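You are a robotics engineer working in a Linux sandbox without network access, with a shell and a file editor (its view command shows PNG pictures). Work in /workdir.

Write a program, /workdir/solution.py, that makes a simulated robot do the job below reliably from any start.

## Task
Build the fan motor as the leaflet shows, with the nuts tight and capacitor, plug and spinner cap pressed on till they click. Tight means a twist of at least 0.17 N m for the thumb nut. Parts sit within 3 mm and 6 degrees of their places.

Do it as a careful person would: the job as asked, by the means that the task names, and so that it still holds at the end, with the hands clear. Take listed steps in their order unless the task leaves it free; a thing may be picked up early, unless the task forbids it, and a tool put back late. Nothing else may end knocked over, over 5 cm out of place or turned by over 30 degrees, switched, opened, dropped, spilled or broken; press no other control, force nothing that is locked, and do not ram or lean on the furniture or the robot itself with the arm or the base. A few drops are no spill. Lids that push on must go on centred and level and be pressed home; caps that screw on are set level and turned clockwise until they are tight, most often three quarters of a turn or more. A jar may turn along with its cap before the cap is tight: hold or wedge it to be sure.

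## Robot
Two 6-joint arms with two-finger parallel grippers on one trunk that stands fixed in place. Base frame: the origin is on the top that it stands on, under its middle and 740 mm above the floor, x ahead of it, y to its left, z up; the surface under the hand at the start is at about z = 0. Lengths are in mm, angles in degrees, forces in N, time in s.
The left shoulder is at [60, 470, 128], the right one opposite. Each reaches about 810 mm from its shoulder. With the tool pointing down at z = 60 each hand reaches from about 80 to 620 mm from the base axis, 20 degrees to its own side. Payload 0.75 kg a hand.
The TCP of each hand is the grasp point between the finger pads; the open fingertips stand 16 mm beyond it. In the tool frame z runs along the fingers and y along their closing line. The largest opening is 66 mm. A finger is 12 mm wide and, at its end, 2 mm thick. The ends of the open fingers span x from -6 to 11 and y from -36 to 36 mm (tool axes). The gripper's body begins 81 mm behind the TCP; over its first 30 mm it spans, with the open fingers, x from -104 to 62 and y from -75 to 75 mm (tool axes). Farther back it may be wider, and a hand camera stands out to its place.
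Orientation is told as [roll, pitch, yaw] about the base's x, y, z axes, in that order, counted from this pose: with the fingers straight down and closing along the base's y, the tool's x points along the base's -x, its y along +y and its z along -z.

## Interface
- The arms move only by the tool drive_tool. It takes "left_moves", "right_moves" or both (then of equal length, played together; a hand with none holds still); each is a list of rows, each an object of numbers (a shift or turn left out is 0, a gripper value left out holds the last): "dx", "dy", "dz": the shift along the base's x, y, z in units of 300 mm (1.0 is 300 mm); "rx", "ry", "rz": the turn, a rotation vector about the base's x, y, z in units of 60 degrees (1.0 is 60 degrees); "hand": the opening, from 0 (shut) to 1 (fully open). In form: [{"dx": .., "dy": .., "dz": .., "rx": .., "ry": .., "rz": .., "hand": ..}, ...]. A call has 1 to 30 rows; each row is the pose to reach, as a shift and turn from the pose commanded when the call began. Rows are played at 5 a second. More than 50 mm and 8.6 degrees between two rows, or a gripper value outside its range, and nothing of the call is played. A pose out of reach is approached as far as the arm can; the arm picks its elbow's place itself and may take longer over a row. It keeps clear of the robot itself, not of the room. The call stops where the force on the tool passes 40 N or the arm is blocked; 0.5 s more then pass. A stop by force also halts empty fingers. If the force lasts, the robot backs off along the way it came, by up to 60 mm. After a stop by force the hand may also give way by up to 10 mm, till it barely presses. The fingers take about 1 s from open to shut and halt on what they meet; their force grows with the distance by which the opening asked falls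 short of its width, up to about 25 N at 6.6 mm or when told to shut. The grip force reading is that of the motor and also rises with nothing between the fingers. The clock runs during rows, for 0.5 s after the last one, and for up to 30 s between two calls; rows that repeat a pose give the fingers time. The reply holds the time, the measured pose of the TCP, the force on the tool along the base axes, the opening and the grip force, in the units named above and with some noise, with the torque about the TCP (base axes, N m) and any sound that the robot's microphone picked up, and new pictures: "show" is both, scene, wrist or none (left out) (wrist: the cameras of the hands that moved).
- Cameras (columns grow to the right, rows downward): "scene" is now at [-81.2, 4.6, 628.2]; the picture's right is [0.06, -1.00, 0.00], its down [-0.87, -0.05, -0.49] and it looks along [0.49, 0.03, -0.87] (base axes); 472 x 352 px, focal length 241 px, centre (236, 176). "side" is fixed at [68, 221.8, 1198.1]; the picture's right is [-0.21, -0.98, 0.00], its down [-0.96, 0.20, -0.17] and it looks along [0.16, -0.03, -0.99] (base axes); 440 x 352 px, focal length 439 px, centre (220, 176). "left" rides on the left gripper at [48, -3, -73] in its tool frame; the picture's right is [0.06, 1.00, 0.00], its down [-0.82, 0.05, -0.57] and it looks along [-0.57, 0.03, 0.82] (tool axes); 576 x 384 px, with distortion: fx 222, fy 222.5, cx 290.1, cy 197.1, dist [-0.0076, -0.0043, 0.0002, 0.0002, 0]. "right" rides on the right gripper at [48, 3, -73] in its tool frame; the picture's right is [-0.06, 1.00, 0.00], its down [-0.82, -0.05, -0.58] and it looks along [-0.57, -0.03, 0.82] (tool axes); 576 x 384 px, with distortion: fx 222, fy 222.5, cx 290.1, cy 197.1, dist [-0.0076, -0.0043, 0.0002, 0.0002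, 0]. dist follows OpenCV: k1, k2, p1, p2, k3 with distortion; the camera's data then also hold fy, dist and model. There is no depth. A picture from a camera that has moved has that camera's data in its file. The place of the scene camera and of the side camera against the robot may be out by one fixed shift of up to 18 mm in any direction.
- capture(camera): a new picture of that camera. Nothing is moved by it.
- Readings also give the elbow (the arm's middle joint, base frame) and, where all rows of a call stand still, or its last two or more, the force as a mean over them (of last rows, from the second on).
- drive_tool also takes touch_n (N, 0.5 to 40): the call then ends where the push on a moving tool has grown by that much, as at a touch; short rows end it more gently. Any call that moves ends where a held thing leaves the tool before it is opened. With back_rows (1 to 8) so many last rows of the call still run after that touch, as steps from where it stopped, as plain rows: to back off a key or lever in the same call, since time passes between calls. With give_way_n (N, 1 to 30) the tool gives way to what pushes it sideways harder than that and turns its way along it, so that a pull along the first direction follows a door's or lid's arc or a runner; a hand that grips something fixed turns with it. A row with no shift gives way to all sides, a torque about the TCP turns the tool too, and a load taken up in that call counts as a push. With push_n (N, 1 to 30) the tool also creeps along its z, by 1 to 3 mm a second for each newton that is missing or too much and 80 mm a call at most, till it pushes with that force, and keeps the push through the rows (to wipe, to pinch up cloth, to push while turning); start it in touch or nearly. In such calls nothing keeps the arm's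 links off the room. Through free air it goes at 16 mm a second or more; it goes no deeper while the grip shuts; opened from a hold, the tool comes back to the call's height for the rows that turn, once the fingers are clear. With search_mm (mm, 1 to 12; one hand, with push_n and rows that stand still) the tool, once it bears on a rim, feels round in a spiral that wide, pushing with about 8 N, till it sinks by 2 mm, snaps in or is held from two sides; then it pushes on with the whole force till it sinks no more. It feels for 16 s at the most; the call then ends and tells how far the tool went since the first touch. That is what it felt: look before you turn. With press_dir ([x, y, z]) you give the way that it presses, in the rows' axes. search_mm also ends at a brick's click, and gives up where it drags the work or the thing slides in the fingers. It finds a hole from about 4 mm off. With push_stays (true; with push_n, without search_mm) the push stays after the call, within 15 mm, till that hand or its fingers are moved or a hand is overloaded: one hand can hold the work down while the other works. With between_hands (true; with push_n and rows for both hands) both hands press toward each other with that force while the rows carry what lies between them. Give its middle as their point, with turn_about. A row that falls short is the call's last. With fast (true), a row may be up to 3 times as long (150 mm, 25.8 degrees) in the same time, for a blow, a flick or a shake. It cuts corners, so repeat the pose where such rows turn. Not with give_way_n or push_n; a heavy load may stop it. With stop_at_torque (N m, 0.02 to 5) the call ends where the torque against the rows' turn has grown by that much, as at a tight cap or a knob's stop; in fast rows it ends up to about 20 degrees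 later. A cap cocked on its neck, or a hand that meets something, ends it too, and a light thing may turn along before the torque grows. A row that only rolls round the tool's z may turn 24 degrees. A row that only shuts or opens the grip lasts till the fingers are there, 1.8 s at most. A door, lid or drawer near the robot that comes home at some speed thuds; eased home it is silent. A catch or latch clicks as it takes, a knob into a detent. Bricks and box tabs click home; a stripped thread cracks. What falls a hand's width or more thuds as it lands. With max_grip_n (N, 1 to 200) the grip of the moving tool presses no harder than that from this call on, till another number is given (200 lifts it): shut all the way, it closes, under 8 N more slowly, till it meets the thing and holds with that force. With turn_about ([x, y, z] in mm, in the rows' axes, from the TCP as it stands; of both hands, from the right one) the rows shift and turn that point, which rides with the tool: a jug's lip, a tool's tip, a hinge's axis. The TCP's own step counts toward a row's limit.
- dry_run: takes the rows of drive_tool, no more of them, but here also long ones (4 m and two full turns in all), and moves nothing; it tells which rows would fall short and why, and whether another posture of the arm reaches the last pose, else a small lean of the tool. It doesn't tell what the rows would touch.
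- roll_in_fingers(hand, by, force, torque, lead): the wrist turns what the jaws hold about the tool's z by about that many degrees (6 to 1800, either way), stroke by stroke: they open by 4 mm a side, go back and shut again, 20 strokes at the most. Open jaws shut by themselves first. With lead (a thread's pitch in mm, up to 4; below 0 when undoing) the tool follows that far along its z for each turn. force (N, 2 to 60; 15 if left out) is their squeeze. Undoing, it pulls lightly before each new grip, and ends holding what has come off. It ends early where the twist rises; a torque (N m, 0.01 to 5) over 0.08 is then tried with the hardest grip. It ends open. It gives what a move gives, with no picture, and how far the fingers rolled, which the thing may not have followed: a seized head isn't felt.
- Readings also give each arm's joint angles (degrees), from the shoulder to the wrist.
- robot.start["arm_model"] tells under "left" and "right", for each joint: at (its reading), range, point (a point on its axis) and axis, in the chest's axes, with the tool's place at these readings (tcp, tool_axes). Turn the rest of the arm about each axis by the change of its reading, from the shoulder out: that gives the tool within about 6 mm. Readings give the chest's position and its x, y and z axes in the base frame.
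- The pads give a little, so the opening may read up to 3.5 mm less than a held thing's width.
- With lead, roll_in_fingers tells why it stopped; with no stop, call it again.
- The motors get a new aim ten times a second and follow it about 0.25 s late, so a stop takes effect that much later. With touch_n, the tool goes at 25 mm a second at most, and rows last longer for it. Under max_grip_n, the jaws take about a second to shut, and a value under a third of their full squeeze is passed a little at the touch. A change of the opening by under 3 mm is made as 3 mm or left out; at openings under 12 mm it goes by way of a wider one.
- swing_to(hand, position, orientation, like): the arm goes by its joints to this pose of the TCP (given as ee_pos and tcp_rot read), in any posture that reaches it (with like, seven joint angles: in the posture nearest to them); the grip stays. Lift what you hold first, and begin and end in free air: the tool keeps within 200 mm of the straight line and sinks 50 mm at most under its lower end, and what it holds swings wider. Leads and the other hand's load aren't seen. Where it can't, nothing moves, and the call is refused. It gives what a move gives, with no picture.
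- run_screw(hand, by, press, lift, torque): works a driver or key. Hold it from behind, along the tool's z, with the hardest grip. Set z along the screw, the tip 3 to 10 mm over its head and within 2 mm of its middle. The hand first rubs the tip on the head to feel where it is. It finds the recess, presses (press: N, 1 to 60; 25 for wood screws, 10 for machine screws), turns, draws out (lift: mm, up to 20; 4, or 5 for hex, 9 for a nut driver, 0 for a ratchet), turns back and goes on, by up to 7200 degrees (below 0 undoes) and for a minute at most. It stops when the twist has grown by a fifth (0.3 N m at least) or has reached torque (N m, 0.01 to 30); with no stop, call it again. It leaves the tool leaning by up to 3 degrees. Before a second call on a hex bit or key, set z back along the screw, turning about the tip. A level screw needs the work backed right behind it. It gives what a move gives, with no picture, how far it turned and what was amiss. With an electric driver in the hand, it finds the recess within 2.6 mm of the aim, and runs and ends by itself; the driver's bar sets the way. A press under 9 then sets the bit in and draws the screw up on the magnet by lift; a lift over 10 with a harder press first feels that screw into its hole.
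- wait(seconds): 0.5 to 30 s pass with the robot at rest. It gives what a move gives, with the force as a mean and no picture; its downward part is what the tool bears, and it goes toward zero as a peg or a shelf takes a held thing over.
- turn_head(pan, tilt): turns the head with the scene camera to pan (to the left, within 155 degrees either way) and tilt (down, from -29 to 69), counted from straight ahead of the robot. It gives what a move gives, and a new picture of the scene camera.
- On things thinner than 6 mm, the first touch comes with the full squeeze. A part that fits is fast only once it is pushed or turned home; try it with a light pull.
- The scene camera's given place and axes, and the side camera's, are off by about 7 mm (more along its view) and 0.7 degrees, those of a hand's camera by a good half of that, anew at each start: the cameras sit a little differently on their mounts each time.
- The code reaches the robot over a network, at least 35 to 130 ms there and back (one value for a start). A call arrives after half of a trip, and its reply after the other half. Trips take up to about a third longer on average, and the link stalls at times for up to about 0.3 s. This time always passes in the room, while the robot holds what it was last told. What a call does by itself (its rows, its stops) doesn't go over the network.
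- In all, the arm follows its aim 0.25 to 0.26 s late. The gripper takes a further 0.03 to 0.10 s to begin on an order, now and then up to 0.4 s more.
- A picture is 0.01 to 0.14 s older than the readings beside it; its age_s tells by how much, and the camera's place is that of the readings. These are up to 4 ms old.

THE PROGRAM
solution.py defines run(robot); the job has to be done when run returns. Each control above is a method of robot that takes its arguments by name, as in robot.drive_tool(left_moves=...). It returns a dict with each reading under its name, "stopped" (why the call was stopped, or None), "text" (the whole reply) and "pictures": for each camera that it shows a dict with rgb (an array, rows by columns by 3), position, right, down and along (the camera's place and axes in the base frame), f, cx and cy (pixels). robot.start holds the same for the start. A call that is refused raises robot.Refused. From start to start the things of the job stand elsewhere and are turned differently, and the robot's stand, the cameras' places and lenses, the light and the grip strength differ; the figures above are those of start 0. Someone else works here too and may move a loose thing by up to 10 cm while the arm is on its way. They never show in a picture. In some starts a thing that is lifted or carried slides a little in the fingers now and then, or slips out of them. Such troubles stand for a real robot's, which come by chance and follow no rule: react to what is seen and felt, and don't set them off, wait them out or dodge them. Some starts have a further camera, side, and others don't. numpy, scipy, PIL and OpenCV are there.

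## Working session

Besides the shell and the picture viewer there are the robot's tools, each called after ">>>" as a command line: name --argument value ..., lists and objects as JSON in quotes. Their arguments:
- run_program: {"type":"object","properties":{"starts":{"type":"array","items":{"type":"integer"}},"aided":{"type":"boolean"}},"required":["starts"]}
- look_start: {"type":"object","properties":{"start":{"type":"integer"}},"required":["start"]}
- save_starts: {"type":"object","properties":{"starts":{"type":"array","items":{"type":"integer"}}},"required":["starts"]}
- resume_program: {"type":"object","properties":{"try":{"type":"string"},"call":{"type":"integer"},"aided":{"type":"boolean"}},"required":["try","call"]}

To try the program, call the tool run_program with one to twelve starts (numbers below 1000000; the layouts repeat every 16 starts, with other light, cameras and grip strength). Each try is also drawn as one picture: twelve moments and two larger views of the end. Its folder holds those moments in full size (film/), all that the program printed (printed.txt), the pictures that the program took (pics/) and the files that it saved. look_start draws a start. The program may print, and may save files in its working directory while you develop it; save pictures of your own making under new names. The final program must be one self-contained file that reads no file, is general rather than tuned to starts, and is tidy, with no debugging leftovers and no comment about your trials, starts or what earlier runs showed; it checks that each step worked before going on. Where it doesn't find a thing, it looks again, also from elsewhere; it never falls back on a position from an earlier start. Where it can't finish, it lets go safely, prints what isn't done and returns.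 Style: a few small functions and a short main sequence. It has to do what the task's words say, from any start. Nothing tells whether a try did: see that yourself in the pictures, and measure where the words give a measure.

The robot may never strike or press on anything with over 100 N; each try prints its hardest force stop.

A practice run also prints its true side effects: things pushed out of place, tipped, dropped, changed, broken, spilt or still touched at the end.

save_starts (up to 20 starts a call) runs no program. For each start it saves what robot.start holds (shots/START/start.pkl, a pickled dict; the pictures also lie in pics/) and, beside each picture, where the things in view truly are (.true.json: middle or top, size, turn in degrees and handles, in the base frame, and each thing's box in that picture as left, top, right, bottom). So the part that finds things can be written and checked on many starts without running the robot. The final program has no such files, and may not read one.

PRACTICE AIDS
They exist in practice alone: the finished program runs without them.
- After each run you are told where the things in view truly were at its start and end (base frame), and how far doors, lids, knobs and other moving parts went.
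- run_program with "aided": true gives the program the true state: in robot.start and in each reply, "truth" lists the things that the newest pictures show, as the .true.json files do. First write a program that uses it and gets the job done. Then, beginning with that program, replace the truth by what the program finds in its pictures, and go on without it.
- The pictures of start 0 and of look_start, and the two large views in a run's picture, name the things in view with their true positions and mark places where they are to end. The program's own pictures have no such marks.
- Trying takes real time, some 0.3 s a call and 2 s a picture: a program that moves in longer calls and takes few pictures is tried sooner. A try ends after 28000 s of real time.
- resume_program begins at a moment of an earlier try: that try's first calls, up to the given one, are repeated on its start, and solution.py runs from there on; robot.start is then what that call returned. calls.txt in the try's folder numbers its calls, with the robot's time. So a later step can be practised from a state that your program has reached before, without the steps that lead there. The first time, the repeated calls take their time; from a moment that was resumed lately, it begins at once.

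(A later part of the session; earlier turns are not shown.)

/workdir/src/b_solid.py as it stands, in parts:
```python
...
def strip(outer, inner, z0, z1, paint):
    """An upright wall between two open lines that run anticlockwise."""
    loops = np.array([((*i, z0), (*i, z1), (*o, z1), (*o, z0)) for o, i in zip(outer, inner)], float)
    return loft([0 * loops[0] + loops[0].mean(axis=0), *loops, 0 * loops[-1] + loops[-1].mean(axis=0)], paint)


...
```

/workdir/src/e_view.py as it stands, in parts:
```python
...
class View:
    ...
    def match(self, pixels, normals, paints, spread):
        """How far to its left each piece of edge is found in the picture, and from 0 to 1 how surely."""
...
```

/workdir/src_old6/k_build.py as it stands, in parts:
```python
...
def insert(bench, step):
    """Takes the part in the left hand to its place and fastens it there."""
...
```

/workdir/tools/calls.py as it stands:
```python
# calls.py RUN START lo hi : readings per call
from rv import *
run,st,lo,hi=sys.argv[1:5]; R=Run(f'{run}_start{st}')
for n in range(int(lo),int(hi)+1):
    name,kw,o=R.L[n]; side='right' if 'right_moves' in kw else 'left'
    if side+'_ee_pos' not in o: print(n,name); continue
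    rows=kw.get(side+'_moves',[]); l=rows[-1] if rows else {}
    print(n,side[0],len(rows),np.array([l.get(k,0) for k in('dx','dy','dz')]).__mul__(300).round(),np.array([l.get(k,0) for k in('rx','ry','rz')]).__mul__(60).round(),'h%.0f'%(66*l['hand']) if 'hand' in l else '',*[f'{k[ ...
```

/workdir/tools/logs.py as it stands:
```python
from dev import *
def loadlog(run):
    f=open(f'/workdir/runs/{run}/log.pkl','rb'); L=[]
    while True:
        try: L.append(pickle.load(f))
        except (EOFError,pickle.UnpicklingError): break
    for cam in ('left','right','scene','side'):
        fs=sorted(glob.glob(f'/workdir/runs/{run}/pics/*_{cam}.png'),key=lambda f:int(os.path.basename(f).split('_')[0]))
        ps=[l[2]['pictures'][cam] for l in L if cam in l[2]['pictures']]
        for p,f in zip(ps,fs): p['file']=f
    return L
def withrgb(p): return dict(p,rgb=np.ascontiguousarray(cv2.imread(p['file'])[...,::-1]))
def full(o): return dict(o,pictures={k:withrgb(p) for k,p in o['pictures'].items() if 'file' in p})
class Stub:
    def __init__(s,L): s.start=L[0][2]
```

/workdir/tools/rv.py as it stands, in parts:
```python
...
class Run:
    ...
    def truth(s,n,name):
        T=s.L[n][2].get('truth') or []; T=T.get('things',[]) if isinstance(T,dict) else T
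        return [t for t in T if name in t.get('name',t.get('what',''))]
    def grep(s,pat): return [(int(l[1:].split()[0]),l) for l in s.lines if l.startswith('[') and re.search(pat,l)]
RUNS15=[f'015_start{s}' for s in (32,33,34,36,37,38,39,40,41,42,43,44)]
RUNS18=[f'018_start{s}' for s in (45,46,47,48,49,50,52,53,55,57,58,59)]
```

```bash
cd /workdir; python3 tools/calls.py 018 49 596 640 | cut -c1-190; grep -n -E "ROLLED|gripped \[" runs/018_start49/dev.txt | head -30 | cut -c1-220
```

```text
596 l 2 [ 1. -0. -2.] [ 0. -0.  0.]  -> [277.0, 90.8, 122.7] [  1.   0. 102.] F [-1.  2. -1.] T 0.04 gap 33.0   
597 l 2 [0 0 0] [0 0 0] h20 -> [276.2, 90.2, 121.9] [  2.   0. 101.] F [-3.  4.  1.] T -0.03 gap 21.0   
598 l 15 [-0.  0. -0.] [ 1.  1. 41.]  stop_=0.08 -> [275.7, 90.1, 121.2] [  1.  -1. 143.] F [-2.  3.  1.] T 0.02 gap 21.0   
599 l 2 [0 0 0] [0 0 0] h33 -> [276.6, 90.6, 120.7] [  1.  -1. 142.] F [-2.  3. -2.] T 0.01 gap 33.0   
600 l 15 [-0.  0. -0.] [ -1.  -1. -40.]  -> [277.6, 90.9, 120.5] [  1.  -0. 101.] F [ 0.  1. -1.] T 0.0 gap 33.0   
601 l 2 [-1. -1. 15.] [-2. -1. -1.]  -> [276.1, 90.4, 121.8] [  2.   0. 102.] F [ 2. -4. -0.] T -0.01 gap 33.0   
602 l 2 [0. 1. 1.] [ 0. -0.  0.]  -> [276.3, 91.0, 122.6] [  2.  -0. 102.] F [ 1. -1. -1.] T 0.02 gap 33.0   
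603 l 2 [0 0 0] [0 0 0] h20 -> [276.1, 91.0, 123.4] [  2.   0. 102.] F [ 1. -3.  0.] T -0.01 gap 21.1   
604 l 15 [ 0.  0. -0.] [ 0.  2. 41.]  stop_=0.08 -> [275.8, 90.2, 124.2] [  1.  -1. 143.] F [ 1. -3.  0.] T 0.05 gap 21.0   
605 l 2 [0 0 0] [0 0 0] h33 -> [276.1, 90.7, 124.6] [  1.  -1. 142.] F [-0. -1. -1.] T 0.0 gap 33.0   
606 l 15 [-0.  0. -0.] [ -0.  -2. -40.]  -> [276.4, 90.6, 125.4] [  2.   0. 101.] F [ 2. -2.  0.] T -0.01 gap 33.0   
607 l 2 [  0.   0. -14.] [ 2.  1. -1.]  -> [276.9, 91.1, 124.2] [  1.   0. 101.] F [-1.  2.  0.] T 0.05 gap 33.0   
608 l 2 [ 1.  0. -1.] [ 0. -0.  0.]  -> [276.7, 91.5, 123.0] [  2.  -0. 101.] F [-0.  2.  1.] T -0.01 gap 33.0   
609 l 2 [0 0 0] [0 0 0] h20 -> [276.2, 90.9, 123.0] [  2.  -0. 101.] F [-3.  4.  4.] T 0.0 gap 21.0   
610 l 15 [0. 0. 0.] [ 1.  0. 41.]  stop_=0.08 -> [275.6, 90.6, 122.0] [  1.  -1. 143.] F [-2.  2.  4.] T 0.05 gap 21.0   
611 l 2 [0 0 0] [0 0 0] h33 -> [275.6, 90.6, 122.2] [  1.  -1. 142.] F [-1.  2. -0.] T 0.01 gap 33.0   
612 l 15 [0. 0. 0.] [ -1.  -0. -40.]  -> [277.3, 91.6, 121.7] [  1.  -0. 101.] F [-2.  2. -0.] T -0.02 gap 33.0   
613 l 2 [-1. -0. 15.] [-2. -1. -1.]  -> [276.2, 91.2, 121.9] [  2.  -0. 101.] F [ 1. -1. -2.] T -0.01 gap 33.0   
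614 l 2 [0. 1. 1.] [ 0. -0. -0.]  -> [276.1, 91.2, 122.2] [  2.  -0. 101.] F [ 1. -2. -2.] T -0.04 gap 33.0   
615 l 2 [0 0 0] [0 0 0] h20 -> [276.0, 91.2, 122.7] [  2.  -0. 101.] F [ 2. -4. -1.] T -0.02 gap 21.1   
616 l 15 [0. 0. 0.] [ 0.  2. 41.]  stop_=0.08 -> [276.2, 90.0, 124.0] [  1.  -1. 143.] F [ 0. -3.  0.] T 0.05 gap 21.0   
617 l 2 [0 0 0] [0 0 0] h33 -> [276.5, 90.5, 124.4] [  1.  -1. 142.] F [-0. -1. -1.] T 0.05 gap 33.0   
618 l 15 [0. 0. 0.] [ -0.  -2. -40.]  -> [275.9, 91.0, 125.3] [  2.  -0. 102.] F [ 2. -4. -0.] T -0.01 gap 33.0   
619 l 2 [  1.  -2. -14.] [ 1.  1. -1.]  -> [276.7, 89.9, 125.1] [  2.   0. 102.] F [ 0. -1.  2.] T -0.01 gap 33.0   
620 l 2 [-0.  1. -1.] [0. 0. 0.]  -> [276.5, 90.7, 122.3] [  2.  -0. 102.] F [-2.  4. -2.] T -0.02 gap 33.0   
621 l 2 [0 0 0] [0 0 0] h20 -> [276.1, 90.5, 121.6] [  2.  -0. 102.] F [-2.  2. -1.] T 0.0 gap 21.0   
622 l 15 [-0.  0. -0.] [ 1.  1. 40.]  stop_=0.08 -> [290.7, 88.1, 123.5] [  1.   1. 145.] F [ 1. -2. -3.] T 0.0 gap 19.8 the held thing left the tool; the comm  
623 l 2 [0 0 0] [0 0 0] h33 -> [290.7, 88.0, 123.6] [  1.   1. 145.] F [ 0.  0. -1.] T 0.06 gap 32.8   
624 l 10 [ 0. -0.  2.] [   0.   -5. -171.]  -> [314.1, 93.3, 130.3] [  0.  -2. -31.] F [ 29. -13.   7.] T -1.27 gap 33.6   
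625 l 7 [-16.   0.  14.] [-0. -0. -4.]  -> [312.8, 94.3, 137.1] [  1.  -2. -34.] F [ 3. -1. -4.] T -0.27 gap 32.6 the force on the tool passed its limit  
626 l 7 [-38.  -6.   2.] [-2.  2.  3.]  -> [312.2, 93.4, 139.4] [  0.  -5. -34.] F [ 4. -4. -2.] T -0.25 gap 32.6 the force on the tool passed its limit  
627 l 7 [-38.  -4. -15.] [2. 5. 3.]  -> [311.3, 93.7, 139.7] [  0.  -5. -34.] F [ 4. -4. -1.] T -0.28 gap 32.6 the force on the tool passed its limit  
628 l 2 [0 0 0] [0 0 0] h0 -> [311.4, 94.3, 139.6] [  0.  -4. -34.] F [-1.  2. -2.] T -0.01 gap 0.0   
629 l 25 [ 0. -0.  2.] [  3.  -2. -47.]  stop_=0.25 -> [308.5, 94.1, 140.5] [  2.  -3. -81.] F [-1.  2. -1.] T 0.01 gap 0.0   
630 l 2 [0 0 0] [0 0 0] h33 -> [308.7, 93.9, 140.7] [  2.  -3. -81.] F [-3.  3. -1.] T 0.0 gap 33.0   
631 l 10 [-3. -1.  1.] [  11.   -8. -174.]  -> [307.2, 94.0, 145.9] [ -3.   2. 104.] F [-3.  4. -3.] T -0.03 gap 33.0   
632 l 7 [-34.  -4. -18.] [2. 4. 0.]  -> [275.8, 88.6, 132.3] [  0.  -1. 105.] F [ 0. -1.  2.] T -0.03 gap 33.0   
633 l 2 [ 2.  1. -7.] [2. 0. 0.]  -> [275.1, 90.5, 122.5] [  0.  -3. 105.] F [-1.  4. -0.] T 0.01 gap 33.0   
634 l 2 [0 0 0] [0 0 0] h20 -> [275.6, 90.7, 122.5] [  0.  -3. 105.] F [-3.  3. -0.] T 0.02 gap 22.2   
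635 l 16 [-0. -0.  0.] [ 0. -1. 36.]  stop_=0.08 -> [286.6, 95.4, 122.0] [  -3.    1. -163.] F [-0.  2. -0.] T 0.01 gap 18.6 the held thing left the tool; the comm  
636 l 2 [0 0 0] [0 0 0] h33 -> [286.7, 95.3, 122.1] [  -3.    1. -163.] F [-1.  2. -0.] T 0.0 gap 33.4   
637 l 7 [ 0. -0.  2.] [ -1.  -8. 134.]  -> [285.3, 105.8, 124.3] [  3.   7. -66.] F [ 2. -2.  1.] T -0.49 gap 34.4 the arm was blocked (hand on something  
638 l 4 [ -8. -16.  15.] [-10.  -0.   0.]  -> [282.3, 99.7, 127.6] [  0.   1. -68.] F [ 1. -2. -0.] T 0.0 gap 33.3   
639 l 3 [ -4. -13. -13.] [-0.  1.  1.]  -> [272.8, 80.6, 129.3] [ -2.  -2. -64.] F [-2.  4.  0.] T -0.01 gap 33.4   
640 l 3 [ 3. 12. -8.] [ 3.  0. -2.]  -> [275.7, 85.2, 125.9] [ -1.  -1. -66.] F [ 0. -0.  1.] T 0.03 gap 33.4   
406:[421 1125s]    gripped [ 0.12 -0.13  0.66] gap 21.9 force 7.6 [-0.11, -0.09, -0.01] [-1.3, 1.5, -0.7]
407:[422 1129s]   ROLLED fast [-0.22 -0.04 11.26] roll -159.0 gap 21.0 [-0.07, -0.05, 0.01] [-1.6, 1.6, 0.1] None TRUE [-4.7 -4.   5.4] tilt 0
411:[427 1137s]    gripped [ 0.02 -0.03  0.06] gap 21.1 force 6.2 [-0.05, -0.07, -0.05] [0.2, 0.0, 0.0]
412:[428 1141s]   ROLLED fast [-0.13 -0.01 10.36] roll -159.3 gap 21.0 [-0.04, -0.1, 0.03] [-1.0, -0.1, -0.1] None TRUE [-4.7 -4.   4.4] tilt 0
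414:[431 1148s]    gripped [-0.08 -0.04  0.47] gap 21.1 force 7.2 [0.09, 0.07, -0.02] [1.2, -1.5, 0.8]
415:[432 1153s]   ROLLED fast [ 0.08 -0.14 10.66] roll -159.2 gap 21.0 [-0.06, 0.01, 0.06] [-1.1, -0.6, 0.7] None TRUE [-4.7 -4.   3.4] tilt 0
417:[435 1159s]    gripped [-0.38 -0.55  0.87] gap 21.0 force 7.9 [-0.07, 0.07, 0.0] [1.1, -1.1, -0.7]
418:[436 1164s]   ROLLED fast [-0.09 -0.26 10.97] roll -159.1 gap 21.0 [-0.14, -0.07, 0.06] [0.7, -0.9, 0.0] None TRUE [-4.7 -4.   2.4] tilt 0
420:[439 1170s]    gripped [-0.37 -0.25  0.88] gap 21.0 force 6.9 [0.12, 0.07, -0.02] [1.2, -1.2, 2.1]
421:[440 1174s]   ROLLED fast [ 0.01 -0.16 10.87] roll -159.1 gap 21.0 [-0.17, -0.07, 0.02] [-0.8, -0.3, 0.1] None TRUE [-4.7 -4.   1.4] tilt 0
423:[443 1181s]    gripped [-0.48 -0.05  0.68] gap 21.1 force 6.9 [-0.06, -0.03, -0.04] [-0.8, 0.2, -0.1]
424:[444 1185s]   ROLLED fast [-0.19 -0.15 11.17] roll -159.0 gap 21.0 [-0.09, 0.03, 0.04] [-0.1, 0.8, -0.2] None TRUE [-4.7 -4.   0.4] tilt 0
426:[447 1191s]    gripped [-0.38 -0.25  0.98] gap 21.0 force 7.6 [-0.04, -0.04, 0.01] [-1.1, 0.1, 1.2]
427:[448 1195s]   ROLLED fast [-0.19 -0.15 11.27] roll -159.0 gap 21.0 [-0.16, -0.08, 0.02] [-0.2, -0.4, 0.5] None TRUE [-4.7 -4.  -0.6] tilt 0
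431:[453 1203s]    gripped [-0.37  0.35 -1.64] gap 21.1 force 7.9 [-0.01, 0.01, -0.05] [-2.6, 1.9, 1.0]
433:[454 1205s]   ROLLED fast [-0.11  1.    8.86] roll 134.4 gap 21.6 [0.04, -0.03, -0.13] [0.1, 0.1, 0.0] None TRUE [-4.7 -4.  -0.6] tilt 0
437:[459 1211s]    gripped [ 0.69 -0.19  0.26] gap 21.0 force 28.3 [0.06, -0.05, 0.06] [-4.8, 4.9, 2.0]
439:[460 1221s]   ROLLED slow [ 0.15 -0.64 10.85] roll -21.6 gap 20.5 [-0.06, -0.1, 0.01] [-1.1, 2.2, -1.6] None TRUE [-4.7 -4.  -0.6] tilt 0
472:[499 1317s]    gripped [ 0.25  0.93 -1.35] gap 22.1 force 10.2 [0.09, 0.04, -0.03] [1.0, -0.5, 6.8]
473:[500 1322s]   ROLLED fast [-0.59 -1.19  5.97] roll -158.9 gap 21.0 [0.12, 0.0, 0.01] [1.5, -2.5, 2.8] None TRUE [-5.  -2.8  3.7] tilt 0
477:[506 1332s]    gripped [-0.45  2.23  0.96] gap 21.1 force 7.6 [-0.05, -0.07, -0.02] [-1.7, 2.1, 1.6]
478:[507 1336s]   ROLLED fast [ 0.47  0.59 11.06] roll -159.4 gap 21.0 [-0.1, -0.02, 0.01] [-0.6, 0.4, -0.5] None TRUE [-5.  -2.8  3.7] tilt 0
482:[512 1345s]    gripped [-0.04  0.82  0.77] gap 21.0 force 6.8 [0.11, 0.02, 0.0] [-1.3, 2.5, -0.9]
483:[513 1350s]   ROLLED fast [-0.02 -0.18 11.28] roll -159.3 gap 21.0 [0.03, -0.05, -0.01] [-1.0, 1.0, -0.9] None TRUE [-5.  -2.8  2.7] tilt 0
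486:[517 1357s]    gripped [0.06 0.52 0.26] gap 21.0 force 6.9 [0.0, -0.09, -0.03] [-2.6, 3.2, 0.0]
487:[518 1362s]   ROLLED fast [ 0.38  0.15 10.05] roll -159.3 gap 21.0 [-0.12, -0.03, 0.03] [-1.6, 2.1, 0.1] None TRUE [-5.  -2.8  1.7] tilt 0
489:[521 1368s]    gripped [ 0.26  0.03 -0.25] gap 21.1 force 6.9 [-0.08, -0.15, -0.01] [-1.6, 1.5, -0.1]
490:[522 1372s]   ROLLED fast [ 0.   -0.36  9.85] roll -159.1 gap 21.0 [0.02, 0.11, -0.01] [-0.3, 0.2, 2.7] None TRUE [-5.  -2.8  0.7] tilt 0
492:[525 1378s]    gripped [ 0.07 -0.18 -1.25] gap 21.0 force 7.3 [-0.03, 0.08, -0.03] [-1.2, 0.5, 2.2]
493:[526 1382s]   ROLLED fast [-0.2  -0.36  8.85] roll -159.4 gap 21.0 [-0.05, -0.07, 0.01] [-0.9, 0.5, 0.3] None TRUE [-5.  -2.8 -0.3] tilt 0
```

```bash
cd /workdir; for s in 49 50 52 48 55 59; do echo == $s; grep -E "ROLLED|STEP 1[0-4]|MISHAP|UNFIN" runs/018_start$s/dev.txt | awk '/STEP 10/{f=1} /STEP 14/{f=0} f' | sed -E 's/ +/ /g' | python3 -c "
import sys,re
out=[]
for l in sys.stdin:
    m=re.match(r'\[(\d+) \d+s\] ROLLED (\w+) \[ ?(\S+) (\S+) (\S+) ?\] roll (\S+) gap (\S+) .*TRUE \[ ?\S+ \S+ (\S+) ?\]',l)
    if m: out.append('%s%s(%.0f|%.0f,%.0f|r%.0f g%.1f h%s)'%(m[2][0],m[1],(float(m[3])**2+float(m[4])**2)**.5,float(m[5]),0,float(m[6]),float(m[7]),m[8]))
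    else: out.append('\n'+l.strip()[:70])
print(' '.join(out).replace(',0|','|'))
"; done
```

```text
== 49

[395 1075s] STEP 10 thumb nut cpu 133 f422(0|11|r-159 g21.0 h5.4) f428(0|10|r-159 g21.0 h4.4) f432(0|11|r-159 g21.0 h3.4) f436(0|11|r-159 g21.0 h2.4) f440(0|11|r-159 g21.0 h1.4) f444(0|11|r-159 g21.0 h0.4) f448(0|11|r-159 g21.0 h-0.6) f454(1|9|r134 g21.6 h-0.6) s460(1|11|r-22 g20.5 h-0.6) 
[462 1224s] STEP 11 thumb nut cpu 138 f500(1|6|r-159 g21.0 h3.7) f507(1|11|r-159 g21.0 h3.7) f513(0|11|r-159 g21.0 h2.7) f518(0|10|r-159 g21.0 h1.7) f522(0|10|r-159 g21.0 h0.7) f526(0|9|r-159 g21.0 h-0.3) f532(1|11|r-145 g21.1 h-1.3) s539(4|12|r14 g20.5 h-1.3) 
[541 1414s] STEP 12 thumb nut cpu 150 f579(0|11|r-159 g21.0 h5.2) f585(0|10|r-160 g21.0 h4.2) f592(1|14|r-159 g21.0 h3.2) f598(0|9|r-160 g21.0 h2.2) f604(0|12|r-159 g21.0 h1.2) f610(1|10|r-159 g21.0 h0.2) f616(0|12|r-159 g21.0 h-0.8) f622(15|11|r-159 g19.8 h-0.8) s629(33|28|r-25 g0.0 h-0.8) f635(13|10|r-105 g18.6 h-0.8) s642(2|11|r-24 g21.8 h-0.8) f648(3|11|r117 g22.1 h-0.8) f659(5|8|r117 g21.1 h-1.1) s666(3|12|r-24 g21.4 h-1.1) f673(14|11|r54 g18.2 h-1.1) s680(2|12|r-24 g21.6 h-1.1) f686(12|11|r58 g18.6 h-1.1) s693(0|12|r-12 g20.3 h-1.1) 
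[695 1735s] STEP 13 thumb nut cpu 160 f753(1|10|r-159 g21.0 h4.6) f758(1|9|r-159 g21.0 h4.6) f762(1|9|r-159 g21.0 h3.6) f766(0|10|r-159 g21.0 h2.6) f770(0|10|r-159 g21.0 h1.6) f774(0|10|r-159 g21.0 h0.6) f778(1|11|r-141 g21.1 h-0.4) s784(1|10|r-23 g20.6 h-0.4) f791(12|15|r71 g18.6 h-0.4) s798(1|11|r23 g20.3 h-0.4)
== 50

[448 1130s] STEP 10 thumb nut cpu 152 f497(1|10|r-159 g20.9 h4.7) f502(0|9|r-159 g20.7 h4.7) f507(0|10|r-159 g20.7 h3.7) f511(0|12|r-159 g20.7 h2.7) f517(0|9|r-159 g20.7 h1.7) f522(1|10|r-159 g20.7 h0.7) f526(1|12|r-118 g21.1 h-0.3) s533(2|12|r-23 g21.4 h-0.3) f540(4|11|r115 g21.1 h-0.3) s547(3|14|r-24 g21.2 h-0.3) f554(14|13|r-133 g17.9 h-0.3) s561(18|14|r-25 g22.8 h-0.3) f572(13|13|r87 g20.6 h-0.2) 
[578 1367s] MISHAP a move was refused (the rows must be a list of 1 to 
[682 1534s] MISHAP the thumb nut would not go in None 
[758 1642s] MISHAP the thumb nut would not go in None 
[839 1754s] MISHAP the thumb nut would not go in None 
[913 1859s] MISHAP the thumb nut would not go in None 
[1006 1984s] MISHAP the thumb nut would not go in None 
[1006 1984s] UNFINISHED the thumb nut would not go in 
[1006 1984s] STEP 11 thumb nut cpu 211 f1053(0|9|r-159 g22.1 h4.4) f1059(1|12|r-159 g22.1 h4.4) f1065(0|10|r-159 g21.9 h3.4) f1070(1|10|r-159 g21.4 h2.4) f1076(0|10|r-160 g20.7 h1.4) f1080(1|10|r-160 g21.1 h0.4) f1085(2|11|r-97 g21.1 h-0.6) s1092(1|10|r21 g20.7 h-0.6) 
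[1094 2141s] STEP 12 thumb nut cpu 219 f1145(1|11|r-160 g20.9 h4.2) f1151(0|10|r-159 g21.9 h4.2) f1157(0|10|r-159 g20.9 h3.2) f1162(1|9|r-159 g20.9 h2.2) f1169(0|11|r-159 g20.7 h1.2) f1176(1|10|r-159 g20.7 h0.2) f1182(0|11|r-159 g20.7 h-0.8) f1188(1|11|r143 g21.8 h-0.8) s1195(4|14|r-23 g20.7 h-0.8) f1201(2|11|r118 g21.6 h-0.8) s1208(4|12|r29 g20.7 h-0.8) 
[1210 2373s] STEP 13 thumb nut cpu 231 f1264(0|9|r-160 g21.2 h5.5) f1271(1|6|r-160 g20.9 h4.5) f1277(1|15|r-159 g20.9 h3.5) f1283(2|11|r-159 g20.7 h2.5) f1290(0|8|r-159 g20.7 h1.5) f1297(0|11|r-159 g20.9 h0.5) f1303(1|7|r-160 g20.7 h-0.5) f1308(13|12|r53 g18.5 h-0.5) s1315(1|13|r-24 g20.4 h-0.5) f1320(1|10|r155 g21.1 h-0.5) s1327(3|13|r-25 g20.6 h-0.5) f1334(2|11|r149 g21.1 h-0.5) f1345(0|9|r146 g21.8 h-0.5) s1352(5|25|r-25 g0.0 h-0.5) f1358(0|12|r148 g21.1 h-0.5) s1364(8|8|r-24 g20.1 h-0.5) f1371(16|11|r54 g18.2 h-0.5) s1378(4|20|r-25 g0.0 h-0.5) f1385(2|10|r144 g21.1 h-0.5) s1392(3|13|r-25 g20.7 h-0.5) f1397(2|10|r144 g21.4 h-0.5) s1404(1|10|r-25 g21.1 h-0.5) f1411(16|14|r58 g20.1 h-0.5) s1418(6|12|r-24 g20.1 h-0.5) f1426(7|10|r-59 g19.7 h-0.1) s1433(5|11|r-24 g20.2 h-0.1) f1440(6|13|r136 g20.2 h-0.1) s1447(3|12|r-24 g21.2 h-0.1) f1454(2|12|r139 g21.4 h-0.1) s1461(0|10|r7 g20.4 h-0.1)
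== 52

[360 954s] STEP 10 thumb nut cpu 127 f381(1|9|r-160 g20.9 h4.1) f386(0|12|r-160 g20.9 h4.1) f391(0|8|r-160 g20.9 h3.1) f398(2|14|r-159 g21.1 h2.1) f403(0|9|r-160 g21.1 h1.1) f408(2|12|r-160 g21.1 h0.1) f414(4|15|r-140 g19.1 h-0.9) s421(2|11|r-24 g20.5 h-0.9) f427(1|12|r110 g21.1 h-0.9) s434(3|15|r-19 g0.0 h-0.9) f443(15|12|r-114 g18.7 h0.3) s450(4|10|r-25 g20.5 h0.3) f455(1|10|r142 g22.2 h0.3) s461(1|10|r11 g20.7 h0.3) 
[463 1157s] STEP 11 thumb nut cpu 133 f501(1|11|r-159 g20.9 h3.6) f505(1|11|r-159 g20.9 h3.6) f510(1|10|r-160 g20.9 h2.6) f514(1|10|r-160 g21.1 h1.6) f519(0|12|r-159 g20.9 h0.6) f524(1|10|r-159 g20.9 h-0.4) f528(2|10|r-144 g21.8 h-1.4) s535(2|14|r-25 g21.8 h-1.4) f540(5|8|r-25 g21.1 h-1.4) s547(11|10|r-24 g12.5 h-1.4) f551(1|10|r109 g22.0 h-1.4) s558(5|15|r-25 g0.0 h-1.4) f566(16|8|r-103 g19.4 h-0.8) s573(15|10|r-25 g2.9 h-0.8) f580(6|11|r144 g20.5 h-0.8) s587(1|12|r22 g20.5 h-0.8) 
[589 1430s] STEP 12 thumb nut cpu 146 f631(0|14|r-160 g21.1 h5.1) f637(0|10|r-159 g22.4 h4.1) f642(1|11|r-159 g22.4 h3.1) f647(0|10|r-159 g22.4 h2.1) f652(1|11|r-159 g22.0 h1.1) f658(0|11|r-159 g20.9 h0.1) f664(0|10|r-159 g20.9 h-0.9) f668(1|10|r114 g21.3 h-0.9) s675(1|13|r-24 g21.8 h-0.9) f682(12|9|r-106 g20.7 h-0.9) s689(1|11|r-25 g20.2 h-0.9) f694(4|11|r104 g22.0 h-0.9) f705(11|11|r-88 g18.7 h-1.) s711(1|9|r-25 g21.8 h-1.) f718(11|12|r62 g19.4 h-1.) s725(4|10|r-25 g21.1 h-1.) f731(2|11|r124 g22.4 h-1.) s738(3|11|r-23 g21.8 h-1.) f744(14|10|r-125 g18.3 h-1.) s751(4|18|r-25 g0.0 h-1.) f758(0|10|r-159 g22.7 h-1.) f764(1|9|r80 g22.2 h-1.) s771(4|16|r-26 g0.0 h-1.) f777(1|10|r125 g22.0 h-1.) f787(14|11|r-122 g18.0 h-1.) s794(3|15|r-24 g0.0 h-1.) f800(5|14|r-160 g20.7 h-1.) s807(3|16|r-20 g0.0 h-1.) f818(15|13|r47 g18.5 h-0.9) s825(5|10|r-24 g19.8 h-0.9) f831(8|9|r86 g21.1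 h-0.9) s838(2|14|r-25 g21.6 h-0.9) f845(8|12|r-113 g19.4 h-0.9) s851(2|9|r-24 g21.8 h-0.9) f856(3|12|r73 g22.4 h-0.9) s863(3|14|r-24 g21.6 h-0.9) f870(3|16|r141 g18.3 h-0.9) s877(5|16|r-10 g0.0 h-0.9) 
[879 1964s] UNFINISHED a thumb nut does not come tight 
[879 1964s] STEP 13 thumb nut cpu 160 f932(16|8|r-82 g18.9 h5.1) s939(1|12|r-25 g22.0 h5.1) f946(1|11|r-160 g21.3 h4.1) f951(1|10|r-159 g20.9 h3.1) f956(1|11|r-159 g20.9 h2.1) f962(0|6|r-159 g21.1 h1.1) f969(1|11|r-159 g21.1 h1.1) f974(1|11|r-159 g21.1 h0.1) f979(15|13|r-159 g18.7 h-0.9) s986(10|21|r-24 g0.0 h-0.9) f993(1|5|r139 g22.4 h-0.9) s1000(3|12|r-24 g21.8 h-0.9) f1011(16|11|r-127 g19.6 h0.2) s1018(2|11|r-3 g20.9 h0.2)
== 48

[383 999s] STEP 10 thumb nut cpu 134 f402(0|8|r-160 g20.8 h4.2) f408(0|10|r-160 g20.8 h4.2) f412(0|11|r-159 g20.8 h3.2) f417(0|11|r-159 g20.8 h2.2) f421(0|11|r-159 g20.8 h1.2) f425(0|12|r-159 g20.8 h0.2) f431(2|9|r-124 g21.1 h-0.8) s438(4|16|r14 g0.0 h-0.8) f449(14|13|r70 g18.1 h-0.7) s456(2|13|r-2 g20.5 h-0.7) 
[458 1155s] STEP 11 thumb nut cpu 139 f481(0|11|r-159 g20.8 h5.) f488(0|11|r-159 g21.1 h4.) f495(0|12|r-159 g21.1 h3.) f501(0|12|r-159 g20.8 h2.) f508(0|12|r-159 g21.1 h1.) f515(0|12|r-159 g20.8 h-0.) f520(1|8|r-159 g21.1 h-1.) f526(2|10|r126 g21.1 h-1.) s533(1|11|r14 g20.8 h-1.) 
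[535 1304s] STEP 12 thumb nut cpu 144 f556(0|9|r-159 g21.9 h4.2) f562(0|12|r-159 g21.1 h4.2) f567(1|9|r-159 g20.8 h3.2) f573(1|14|r-159 g20.8 h2.2) f579(0|8|r-159 g20.8 h1.2) f586(0|10|r-159 g20.8 h0.2) f592(3|11|r-113 g21.3 h-0.8) s599(5|12|r-25 g21.1 h-0.8) f606(19|11|r-8 g19.4 h-0.8) s613(2|11|r7 g20.5 h-0.8) 
[615 1464s] STEP 13 thumb nut cpu 148 f652(0|13|r-159 g20.8 h4.7) f658(0|8|r-159 g20.8 h3.7) f664(1|11|r-159 g20.8 h2.7) f671(0|11|r-159 g20.8 h1.7) f676(1|10|r-159 g21.1 h0.7) f680(1|9|r-160 g21.1 h-0.3) f687(1|14|r-153 g21.6 h-1.3) s694(3|10|r-24 g20.5 h-1.3) f701(16|13|r-118 g17.8 h-1.3) s708(6|7|r-24 g20.2 h-1.3) f715(12|11|r82 g18.1 h-1.3) s722(0|12|r7 g20.5 h-1.3)
== 55

[472 1292s] STEP 10 thumb nut cpu 180 f492(0|12|r-159 g20.9 h4.9) f497(1|10|r-160 g20.9 h4.9) f503(0|11|r-159 g20.9 h3.9) f508(0|9|r-159 g20.9 h2.9) f515(0|13|r-159 g20.9 h1.9) f521(1|10|r-160 g20.9 h0.9) f526(1|11|r-128 g21.2 h-0.1) s532(1|9|r-9 g20.2 h-0.1) 
[534 1424s] STEP 11 thumb nut cpu 185 f578(1|12|r-159 g20.9 h5.7) f584(0|12|r-159 g20.9 h4.7) f589(1|9|r-159 g20.9 h3.7) f594(0|13|r-159 g20.9 h2.7) f599(0|11|r-160 g20.9 h1.7) f605(2|12|r-160 g20.9 h0.7) f612(1|11|r-160 g20.9 h-0.3) f618(1|10|r144 g20.9 h-0.3) s625(4|13|r-23 g20.5 h-0.3) f632(1|10|r161 g20.9 h-0.3) s639(7|16|r-12 g0.0 h-0.3) f650(10|11|r72 g19.4 h-0.9) s657(1|10|r21 g20.5 h-0.9) 
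[659 1669s] STEP 12 thumb nut cpu 196 f708(1|12|r-159 g22.0 h6.) f714(0|10|r-159 g22.0 h5.) f718(0|11|r-160 g20.9 h4.) f722(1|11|r-159 g20.9 h3.) f728(0|9|r-159 g20.9 h2.) f733(1|15|r-159 g20.9 h1.) f739(0|9|r-159 g20.9 h-0.) f744(0|12|r-159 g20.9 h-1.) s751(3|13|r8 g20.5 h-1.) 
[753 1876s] STEP 13 thumb nut cpu 206 f800(0|13|r-160 g20.9 h9.6) f807(1|7|r-160 g20.9 h4.6) f814(0|9|r-160 g20.9 h4.6) f818(0|11|r-159 g20.9 h3.6) f824(1|8|r-160 g20.9 h2.6) f830(1|11|r-159 g20.9 h1.6) f835(1|9|r-160 g20.9 h0.6) f841(1|12|r-129 g20.9 h-0.4) s848(3|11|r-1 g20.5 h-0.4)
== 59

[443 1209s] STEP 10 thumb nut cpu 154 f469(0|10|r-160 g22.0 h5.4) f474(0|10|r-160 g22.0 h5.4) f478(0|10|r-160 g20.9 h4.4) f482(0|10|r-160 g20.9 h3.4) f486(0|10|r-159 g20.9 h2.4) f490(0|10|r-159 g20.9 h1.4) f494(0|10|r-94 g21.7 h0.4) s501(2|13|r-25 g20.9 h0.4) f507(4|11|r-159 g21.3 h0.4) f512(0|11|r138 g22.0 h0.4) s519(3|12|r-25 g21.3 h0.4) f526(1|11|r137 g22.0 h0.4) f537(1|11|r139 g21.7 h0.2) s543(4|11|r-24 g20.5 h0.2) f548(9|12|r57 g19.4 h0.2) s555(1|12|r7 g20.1 h0.2) 
[557 1437s] STEP 11 thumb nut cpu 160 f586(1|7|r-160 g20.9 h3.8) f592(1|10|r-159 g20.9 h3.8) f597(2|11|r-160 g20.9 h2.8) f602(1|11|r-159 g20.9 h1.8) f606(1|11|r-159 g20.9 h0.8) f612(1|9|r-159 g20.9 h-0.2) f617(0|11|r-133 g21.3 h-1.2) s624(1|11|r24 g20.9 h-1.2) 
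[626 1578s] STEP 12 thumb nut cpu 165 f666(1|10|r-159 g20.9 h5.2) f670(1|9|r-160 g20.9 h5.2) f676(1|11|r-159 g20.9 h4.2) f682(1|11|r-159 g20.9 h3.2) f686(1|10|r-159 g20.9 h2.2) f692(1|10|r-159 g20.9 h1.2) f697(1|10|r-123 g21.7 h0.2) s704(4|16|r1 g0.0 h0.2) f715(5|15|r117 g19.0 h-0.8) s722(5|14|r-25 g0.0 h-0.8) f729(7|10|r148 g20.1 h-0.8) s736(13|12|r-8 g6.5 h-0.8) 
[738 1817s] STEP 13 thumb nut cpu 176 f780(1|8|r-159 g20.9 h4.9) f787(1|10|r-160 g20.9 h4.9) f793(1|10|r-160 g20.9 h3.9) f798(1|14|r-160 g20.9 h2.9) f805(1|10|r-159 g20.9 h1.9) f810(1|11|r-159 g20.9 h0.9) f815(1|11|r-137 g20.9 h-0.1) s822(2|18|r-24 g0.0 h-0.1) f829(2|12|r155 g21.7 h-0.1) s836(1|11|r-23 g20.5 h-0.1) f843(2|10|r151 g21.7 h-0.1) s850(1|11|r24 g20.1 h-0.1)
```

```bash
cd /workdir; ls runs/018_start59 | grep -v -E "^d_|^cp_" ; cat runs/018_start59/printed.txt | tail -5 | cut -c1-600
```

```text
calls.txt
dev.txt
film
film.png
log.pkl
pics
printed.txt
solution.py
step 18 bad [17] cpu 268
```

```bash
cd /workdir; python3 - <<'E'
import sys; sys.path.insert(0,'tools')
from rv import *
for st,rng in ((59,range(495,502)),(59,range(698,705)),(48,range(527,534))):
    R=Run(f'018_start{st}')
    for n in rng:
        name,kw,o=R.L[n]
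        print(st,n,len(kw['left_moves']),{k:v for k,v in kw.items() if 'moves' not in k and k!='show'},'t',o['time_s'],o['left_ee_pos'],o['left_tcp_rot'],'F',o['left_ft_force'],'T',o['left_wrist_torque'],'gap',o['left_finger_gap'],o['left_finger_force'],'J6',o['left_joint angles'][-1],(o.get('stopped') or '')[:200])
print(R.truth(533,'nut')[:2])
print(R.L[533][2]['text'][:1500])
E
```

```text
59 495 2 {} t 1323.3 [408.9, 222.7, 123.0] [0.0, -1.6, -127.1] F [0.8, 0.6, 0.3] T [-0.02, -0.02, -0.02] gap 33.4 0.1 J6 -93.0 
59 496 7 {} t 1325.3 [407.1, 222.9, 128.3] [0.3, 1.0, -3.4] F [-2.7, 2.9, -0.4] T [-0.05, -0.08, 0.03] gap 33.4 0.2 J6 31.8 
59 497 2 {} t 1326.3 [409.4, 223.2, 129.8] [1.9, 0.8, -2.4] F [-3.1, 2.6, -0.4] T [0.05, 0.08, -0.03] gap 33.4 0.1 J6 33.6 
59 498 2 {} t 1327.3 [411.6, 220.4, 127.9] [2.3, 0.9, -2.4] F [-3.6, 2.7, -0.4] T [-0.02, 0.06, 0.0] gap 33.4 0.1 J6 33.9 
59 499 2 {} t 1328.3 [412.7, 220.1, 125.7] [-0.9, 0.8, -3.3] F [5.1, -3.3, -0.1] T [0.1, 0.04, 0.03] gap 33.4 0.3 J6 31.1 
59 500 2 {} t 1329.7 [413.6, 222.6, 125.4] [-0.9, 0.6, -3.1] F [4.0, -2.4, 0.2] T [0.2, 0.02, 0.04] gap 20.5 32.3 J6 31.1 
59 501 29 {'stop_at_torque': 0.25} t 1336.5 [410.5, 220.2, 125.9] [-1.5, -0.5, -59.0] F [1.9, -2.2, -0.6] T [0.04, 0.03, 0.02] gap 20.9 31.9 J6 -24.7 
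59 698 2 {} t 1746.9 [326.1, 139.4, 122.8] [-0.1, -1.2, -170.5] F [0.5, 0.0, -0.6] T [-0.04, -0.1, -0.01] gap 33.4 0.1 J6 -120.1 
59 699 8 {} t 1749.1 [323.7, 140.7, 127.4] [1.0, 1.4, -18.6] F [-3.3, 3.8, -1.1] T [-0.09, -0.08, 0.01] gap 33.4 0.1 J6 32.7 
59 700 2 {} t 1750.2 [325.5, 141.6, 129.5] [2.7, 1.2, -16.3] F [-2.7, 3.1, -1.3] T [0.07, 0.11, 0.01] gap 33.4 0.1 J6 35.7 
59 701 2 {} t 1751.2 [327.3, 136.0, 127.5] [2.5, 0.8, -18.2] F [-2.3, 2.0, 0.4] T [0.09, 0.07, 0.05] gap 33.4 0.0 J6 34.1 
59 702 2 {} t 1752.2 [328.7, 135.6, 127.2] [-1.2, 0.3, -19.1] F [4.0, -3.8, 0.6] T [0.08, 0.03, 0.0] gap 33.4 0.0 J6 31.2 
59 703 2 {} t 1753.4 [330.9, 138.1, 127.1] [-1.2, 0.3, -18.9] F [2.2, -1.3, -0.1] T [0.0, -0.09, 0.0] gap 21.7 31.5 J6 31.0 
59 704 29 {'stop_at_torque': 0.25} t 1757.5 [329.1, 136.8, 129.1] [-1.5, -0.8, -48.5] F [0.9, -1.3, -0.4] T [-0.12, -0.07, 0.01] gap 0.0 23.1 J6 1.4 stopped in row 17 (left hand): the held thing left the tool; the commanded pose is now the measured one
48 527 2 {} t 1290.1 [279.5, 175.2, 122.9] [-0.4, -1.2, 72.1] F [1.0, 0.2, 0.9] T [0.05, 0.04, -0.02] gap 32.9 0.1 J6 126.5 
48 528 6 {} t 1291.9 [277.5, 175.9, 124.8] [0.8, 0.8, -23.7] F [-2.3, 3.1, -1.0] T [-0.13, -0.06, 0.03] gap 32.9 0.0 J6 30.0 
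48 529 2 {} t 1292.9 [279.7, 170.5, 129.4] [0.4, 0.2, -23.3] F [-1.5, 3.4, -0.7] T [-0.01, 0.02, -0.01] gap 32.9 0.0 J6 30.6 
48 530 2 {} t 1293.9 [279.8, 172.2, 124.7] [1.5, 1.3, -23.4] F [-2.0, 2.6, -0.5] T [-0.1, -0.02, -0.03] gap 32.9 0.1 J6 30.6 
48 531 2 {} t 1294.9 [280.4, 170.8, 123.2] [1.5, 1.5, -23.4] F [-2.4, 2.9, 0.2] T [-0.1, -0.12, -0.02] gap 32.9 0.0 J6 30.6 
48 532 2 {} t 1296.1 [281.1, 172.2, 123.4] [1.8, 1.5, -23.3] F [-4.3, 5.6, 0.7] T [-0.16, 0.01, 0.07] gap 20.8 27.3 J6 30.7 
48 533 29 {'stop_at_torque': 0.25} t 1301.4 [280.9, 171.7, 123.0] [0.8, 2.1, -39.9] F [-0.5, 0.3, 0.2] T [0.07, 0.04, 0.0] gap 20.8 27.3 J6 13.8 stopped in row 11 (left hand): the torque grew by the amount asked; the commanded pose is now the measured one
[{'name': 'thumb nut', 'centre': [360.0, 172.0, 104.0], 'size': [23.0, 23.0, 15.0], 'yaw': 68.0, 'tilt': 0, 'foot_top_z': [97.0, 112.0]}, {'name': 'thumb nut', 'centre': [249.0, 137.0, 18.0], 'size': [23.0, 23.0, 15.0], 'yaw': 157.0, 'tilt': 0, 'foot_top_z': [10.0, 25.0]}]
time_s: 1301.4
left_ee_pos: [280.9, 171.7, 123.0]
left_tcp_rot: [0.8, 2.1, -39.9]
left_ft_force: [-0.5, 0.3, 0.2]
left_wrist_torque: [0.07, 0.04, 0.0]
left_finger_gap: 20.8
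left_finger_force: 27.3
left_joint angles: [53.7, 6.9, 0.0, 101.8, -0.3, 73.6, 13.8]
left_elbow: [116.3, 394.0, 419.0]
right_ee_pos: [249.9, -401.8, 260.3]
right_tcp_rot: [-1.1, 0.3, 18.5]
right_ft_force: [0.1, -0.5, -0.3]
right_wrist_torque: [-0.01, 0.03, 0.02]
right_finger_gap: 52.7
right_finger_force: 0.1
right_joint angles: [20.7, -29.1, 0.0, 111.3, -1.1, 98.2, 2.1]
right_elbow: [-27.8, -503.0, 418.9]
left joints allow a turn about the tool's z of: [190.0, -160.0]
chest position: [0.1, -0.2, 128.1]
chest axes: [[1.0, 0.0, 0.0], [0.0, 1.0, 0.0], [0.0, 0.0, 1.0]]
head pan, tilt: [6.6, 58.4]
stopped in row 11 (left hand): the torque grew by the amount asked; the commanded pose is now the measured one
```

```bash
cd /workdir; cat > tools/nutyaw.py <<'E'
from rv import *
run=sys.argv[1]
for st in sys.argv[2:]:
    R=Run(f'{run}_start{st}'); print('==',st); out=[]; 
    for n,l in R.grep('ROLLED|STEP 1[0-4]'):
        if 'STEP' in l: out.append('\n'); continue
        o,p=R.L[n][2],R.L[n-1][2]; tcp=np.array(o['left_ee_pos'])
        T=[min(R.truth(m,'nut'),key=lambda t:np.linalg.norm(np.subtract(t['centre'],p['left_ee_pos']))) if R.truth(m,'nut') else None for m in (n-1,n)]
        if None in T: continue
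        dj=p['left_joint angles'][-1]-o['left_joint angles'][-1]; dy=(T[0]['yaw']-T[1]['yaw']+20)%360-20
        s=o.get('stopped') or ''; s='T' if 'torque' in s else 'L' if 'left the tool' in s else 'F' if s else '-'
        if 'fast' in l and s=='-' and abs(dj-dy)<8: continue
        out.append(f"{'f' if 'fast' in l else 'S'}{s}{dj:.0f}/{dy:.0f}"+(f"(F{p['left_finger_force']:.0f})" if 'slow' in l else ''))
    print(' '.join(out))
E
python3 tools/nutyaw.py 018 48 49 50 52 55 59 45 53 57 58
```

```text
== 48

 fT283/284 SL16/-1(F27) fL91/1 ST33/7(F27) 
 f-321/305 fT33/30 ST17/17(F27) 
 fT272/264 S-56/18(F27) fL167/2 ST23/1(F27) 
 fT312/301 S-54/17(F26) fL277/1 S-55/9(F27) fL78/0 ST21/0(F27) 

== 49

 f-319/309 fT26/27 ST53/13(F28) 
 f-318/302 fT304/304 ST17/16(F28) 
 fL318/23 S-47/0(F22) fL269/1 S-16/2(F28) fT42/0 fT44/0 S-55/1(F27) fL108/2 S-54/2(F28) fL101/2 ST41/1(F28) 
 f-320/304 fT301/295 S-54/16(F28) fL89/0 ST6/0(F28) 

== 50

 fT278/278 S-54/22(F28) fT43/0 S-55/0(F29) fL296/0 S-22/0(F0) fL73/0 
 fT256/256 ST8/8(F29) 
 f-319/306 f-319/328 fT16/23 S-54/5(F29) fT43/0 ST2/3(F29) 
 f-318/296 fL107/34 S-53/8(F29) fT4/0 S-56/3(F29) fT12/2 fT14/0 S-55/0(F20) fT13/1 S-54/2(F29) fT106/0 S-52/0(F22) fT16/1 S-56/0(F29) fT16/0 S-56/1(F29) fL102/0 S-54/1(F29) fL219/1 S-54/1(F28) fT24/0 S-56/1(F29) fT21/0 ST24/0(F29) 

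== 52

 f-320/332 fL298/225 S-56/45(F24) fT50/1 SL48/6(F24) fL276/1 S-40/2(F24) fT17/0 ST20/0(F24) 
 f-321/301 fT304/293 S-55/4(F24) fT183/4 S-55/9(F24) fT51/0 S-56/0(F19) fL263/1 S-37/0(F0) fT15/1 ST8/0(F24) 
 f-321/337 f-319/307 f-319/303 fT46/44 S-55/16(F24) fL268/0 S-20/20(F24) fT55/39 fL250/11 S-54/52(F24) fL99/20 S-53/24(F24) fT36/0 S-54/5(F24) fL284/0 S-12/0(F18) f-319/0 fT80/0 S-56/0(F19) fT38/0 fL283/0 S-10/0(F19) fL320/0 SL50/0(F24) fL113/0 S-54/1(F24) fT73/0 S-57/0(F24) fL272/1 S-55/0(F24) fT86/0 S-55/1(F24) fL20/0 SL40/0(F24) 
 fL240/181 S-57/57(F24) f-318/297 f-319/310 fL318/141 S-14/0(F18) fT20/0 S-55/8(F24) fL291/0 ST6/1(F24) 

== 55

 f-318/310 fT287/293 ST40/7(F32) 
 fT15/14 S-54/26(F32) fT2/0 SL42/3(F32) fL88/1 ST9/0(F32) 
 f-320/329 fT319/315 ST21/14(F31) 
 fT289/291 ST33/2(F32) 

== 59

 fT254/257 S-56/20(F32) f-318/1 fT21/0 S-56/1(F32) fT24/0 fT22/0 S-55/2(F32) fL103/1 ST23/0(F32) 
 f-318/301 fT293/299 ST8/8(F32) 
 fT282/285 SL30/22(F32) fL42/0 S-54/0(F25) fT12/0 ST40/0(F32) 
 f-320/309 fT296/296 S-56/0(F25) fT5/-12 S-55/29(F32) fT10/0 ST6/0(F32) 

== 45

 fT270/271 
 fT288/283 
 fT268/268 S-55/16(F26) fT151/0 ST27/1(F26) 
 

== 53

 fT12/10 S-54/28(F32) fT5/0 S-55/1(F32) fT3/0 fT4/1 S-56/1(F32) fT5/0 S-55/0(F32) fL109/0 S-56/1(F32) fT5/0 SL2/0(F32) fL88/1 S-52/1(F32) fT8/0 ST14/0(F32) 
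 f-318/299 fL142/47 ST14/4(F32) 
 fT279/281 
 fT172/174 S-57/0(F25) fT4/0 S-55/15(F32) fL135/0 fL77/0 S-52/3(F32) fT22/0 

== 57

 fT294/298 S-53/12(F33) fT2/0 ST8/0(F33) 
 fT269/271 
 fT316/313 ST19/13(F33) 
 fT260/260 S-56/19(F32) fT17/0 ST19/0(F33) 

== 58

 f-318/308 fT288/290 ST36/6(F28) 
 fT285/287 
 fT283/284 
 f-319/327 fT262/261 S-57/17(F28) fT14/1 ST20/0(F28) 
```

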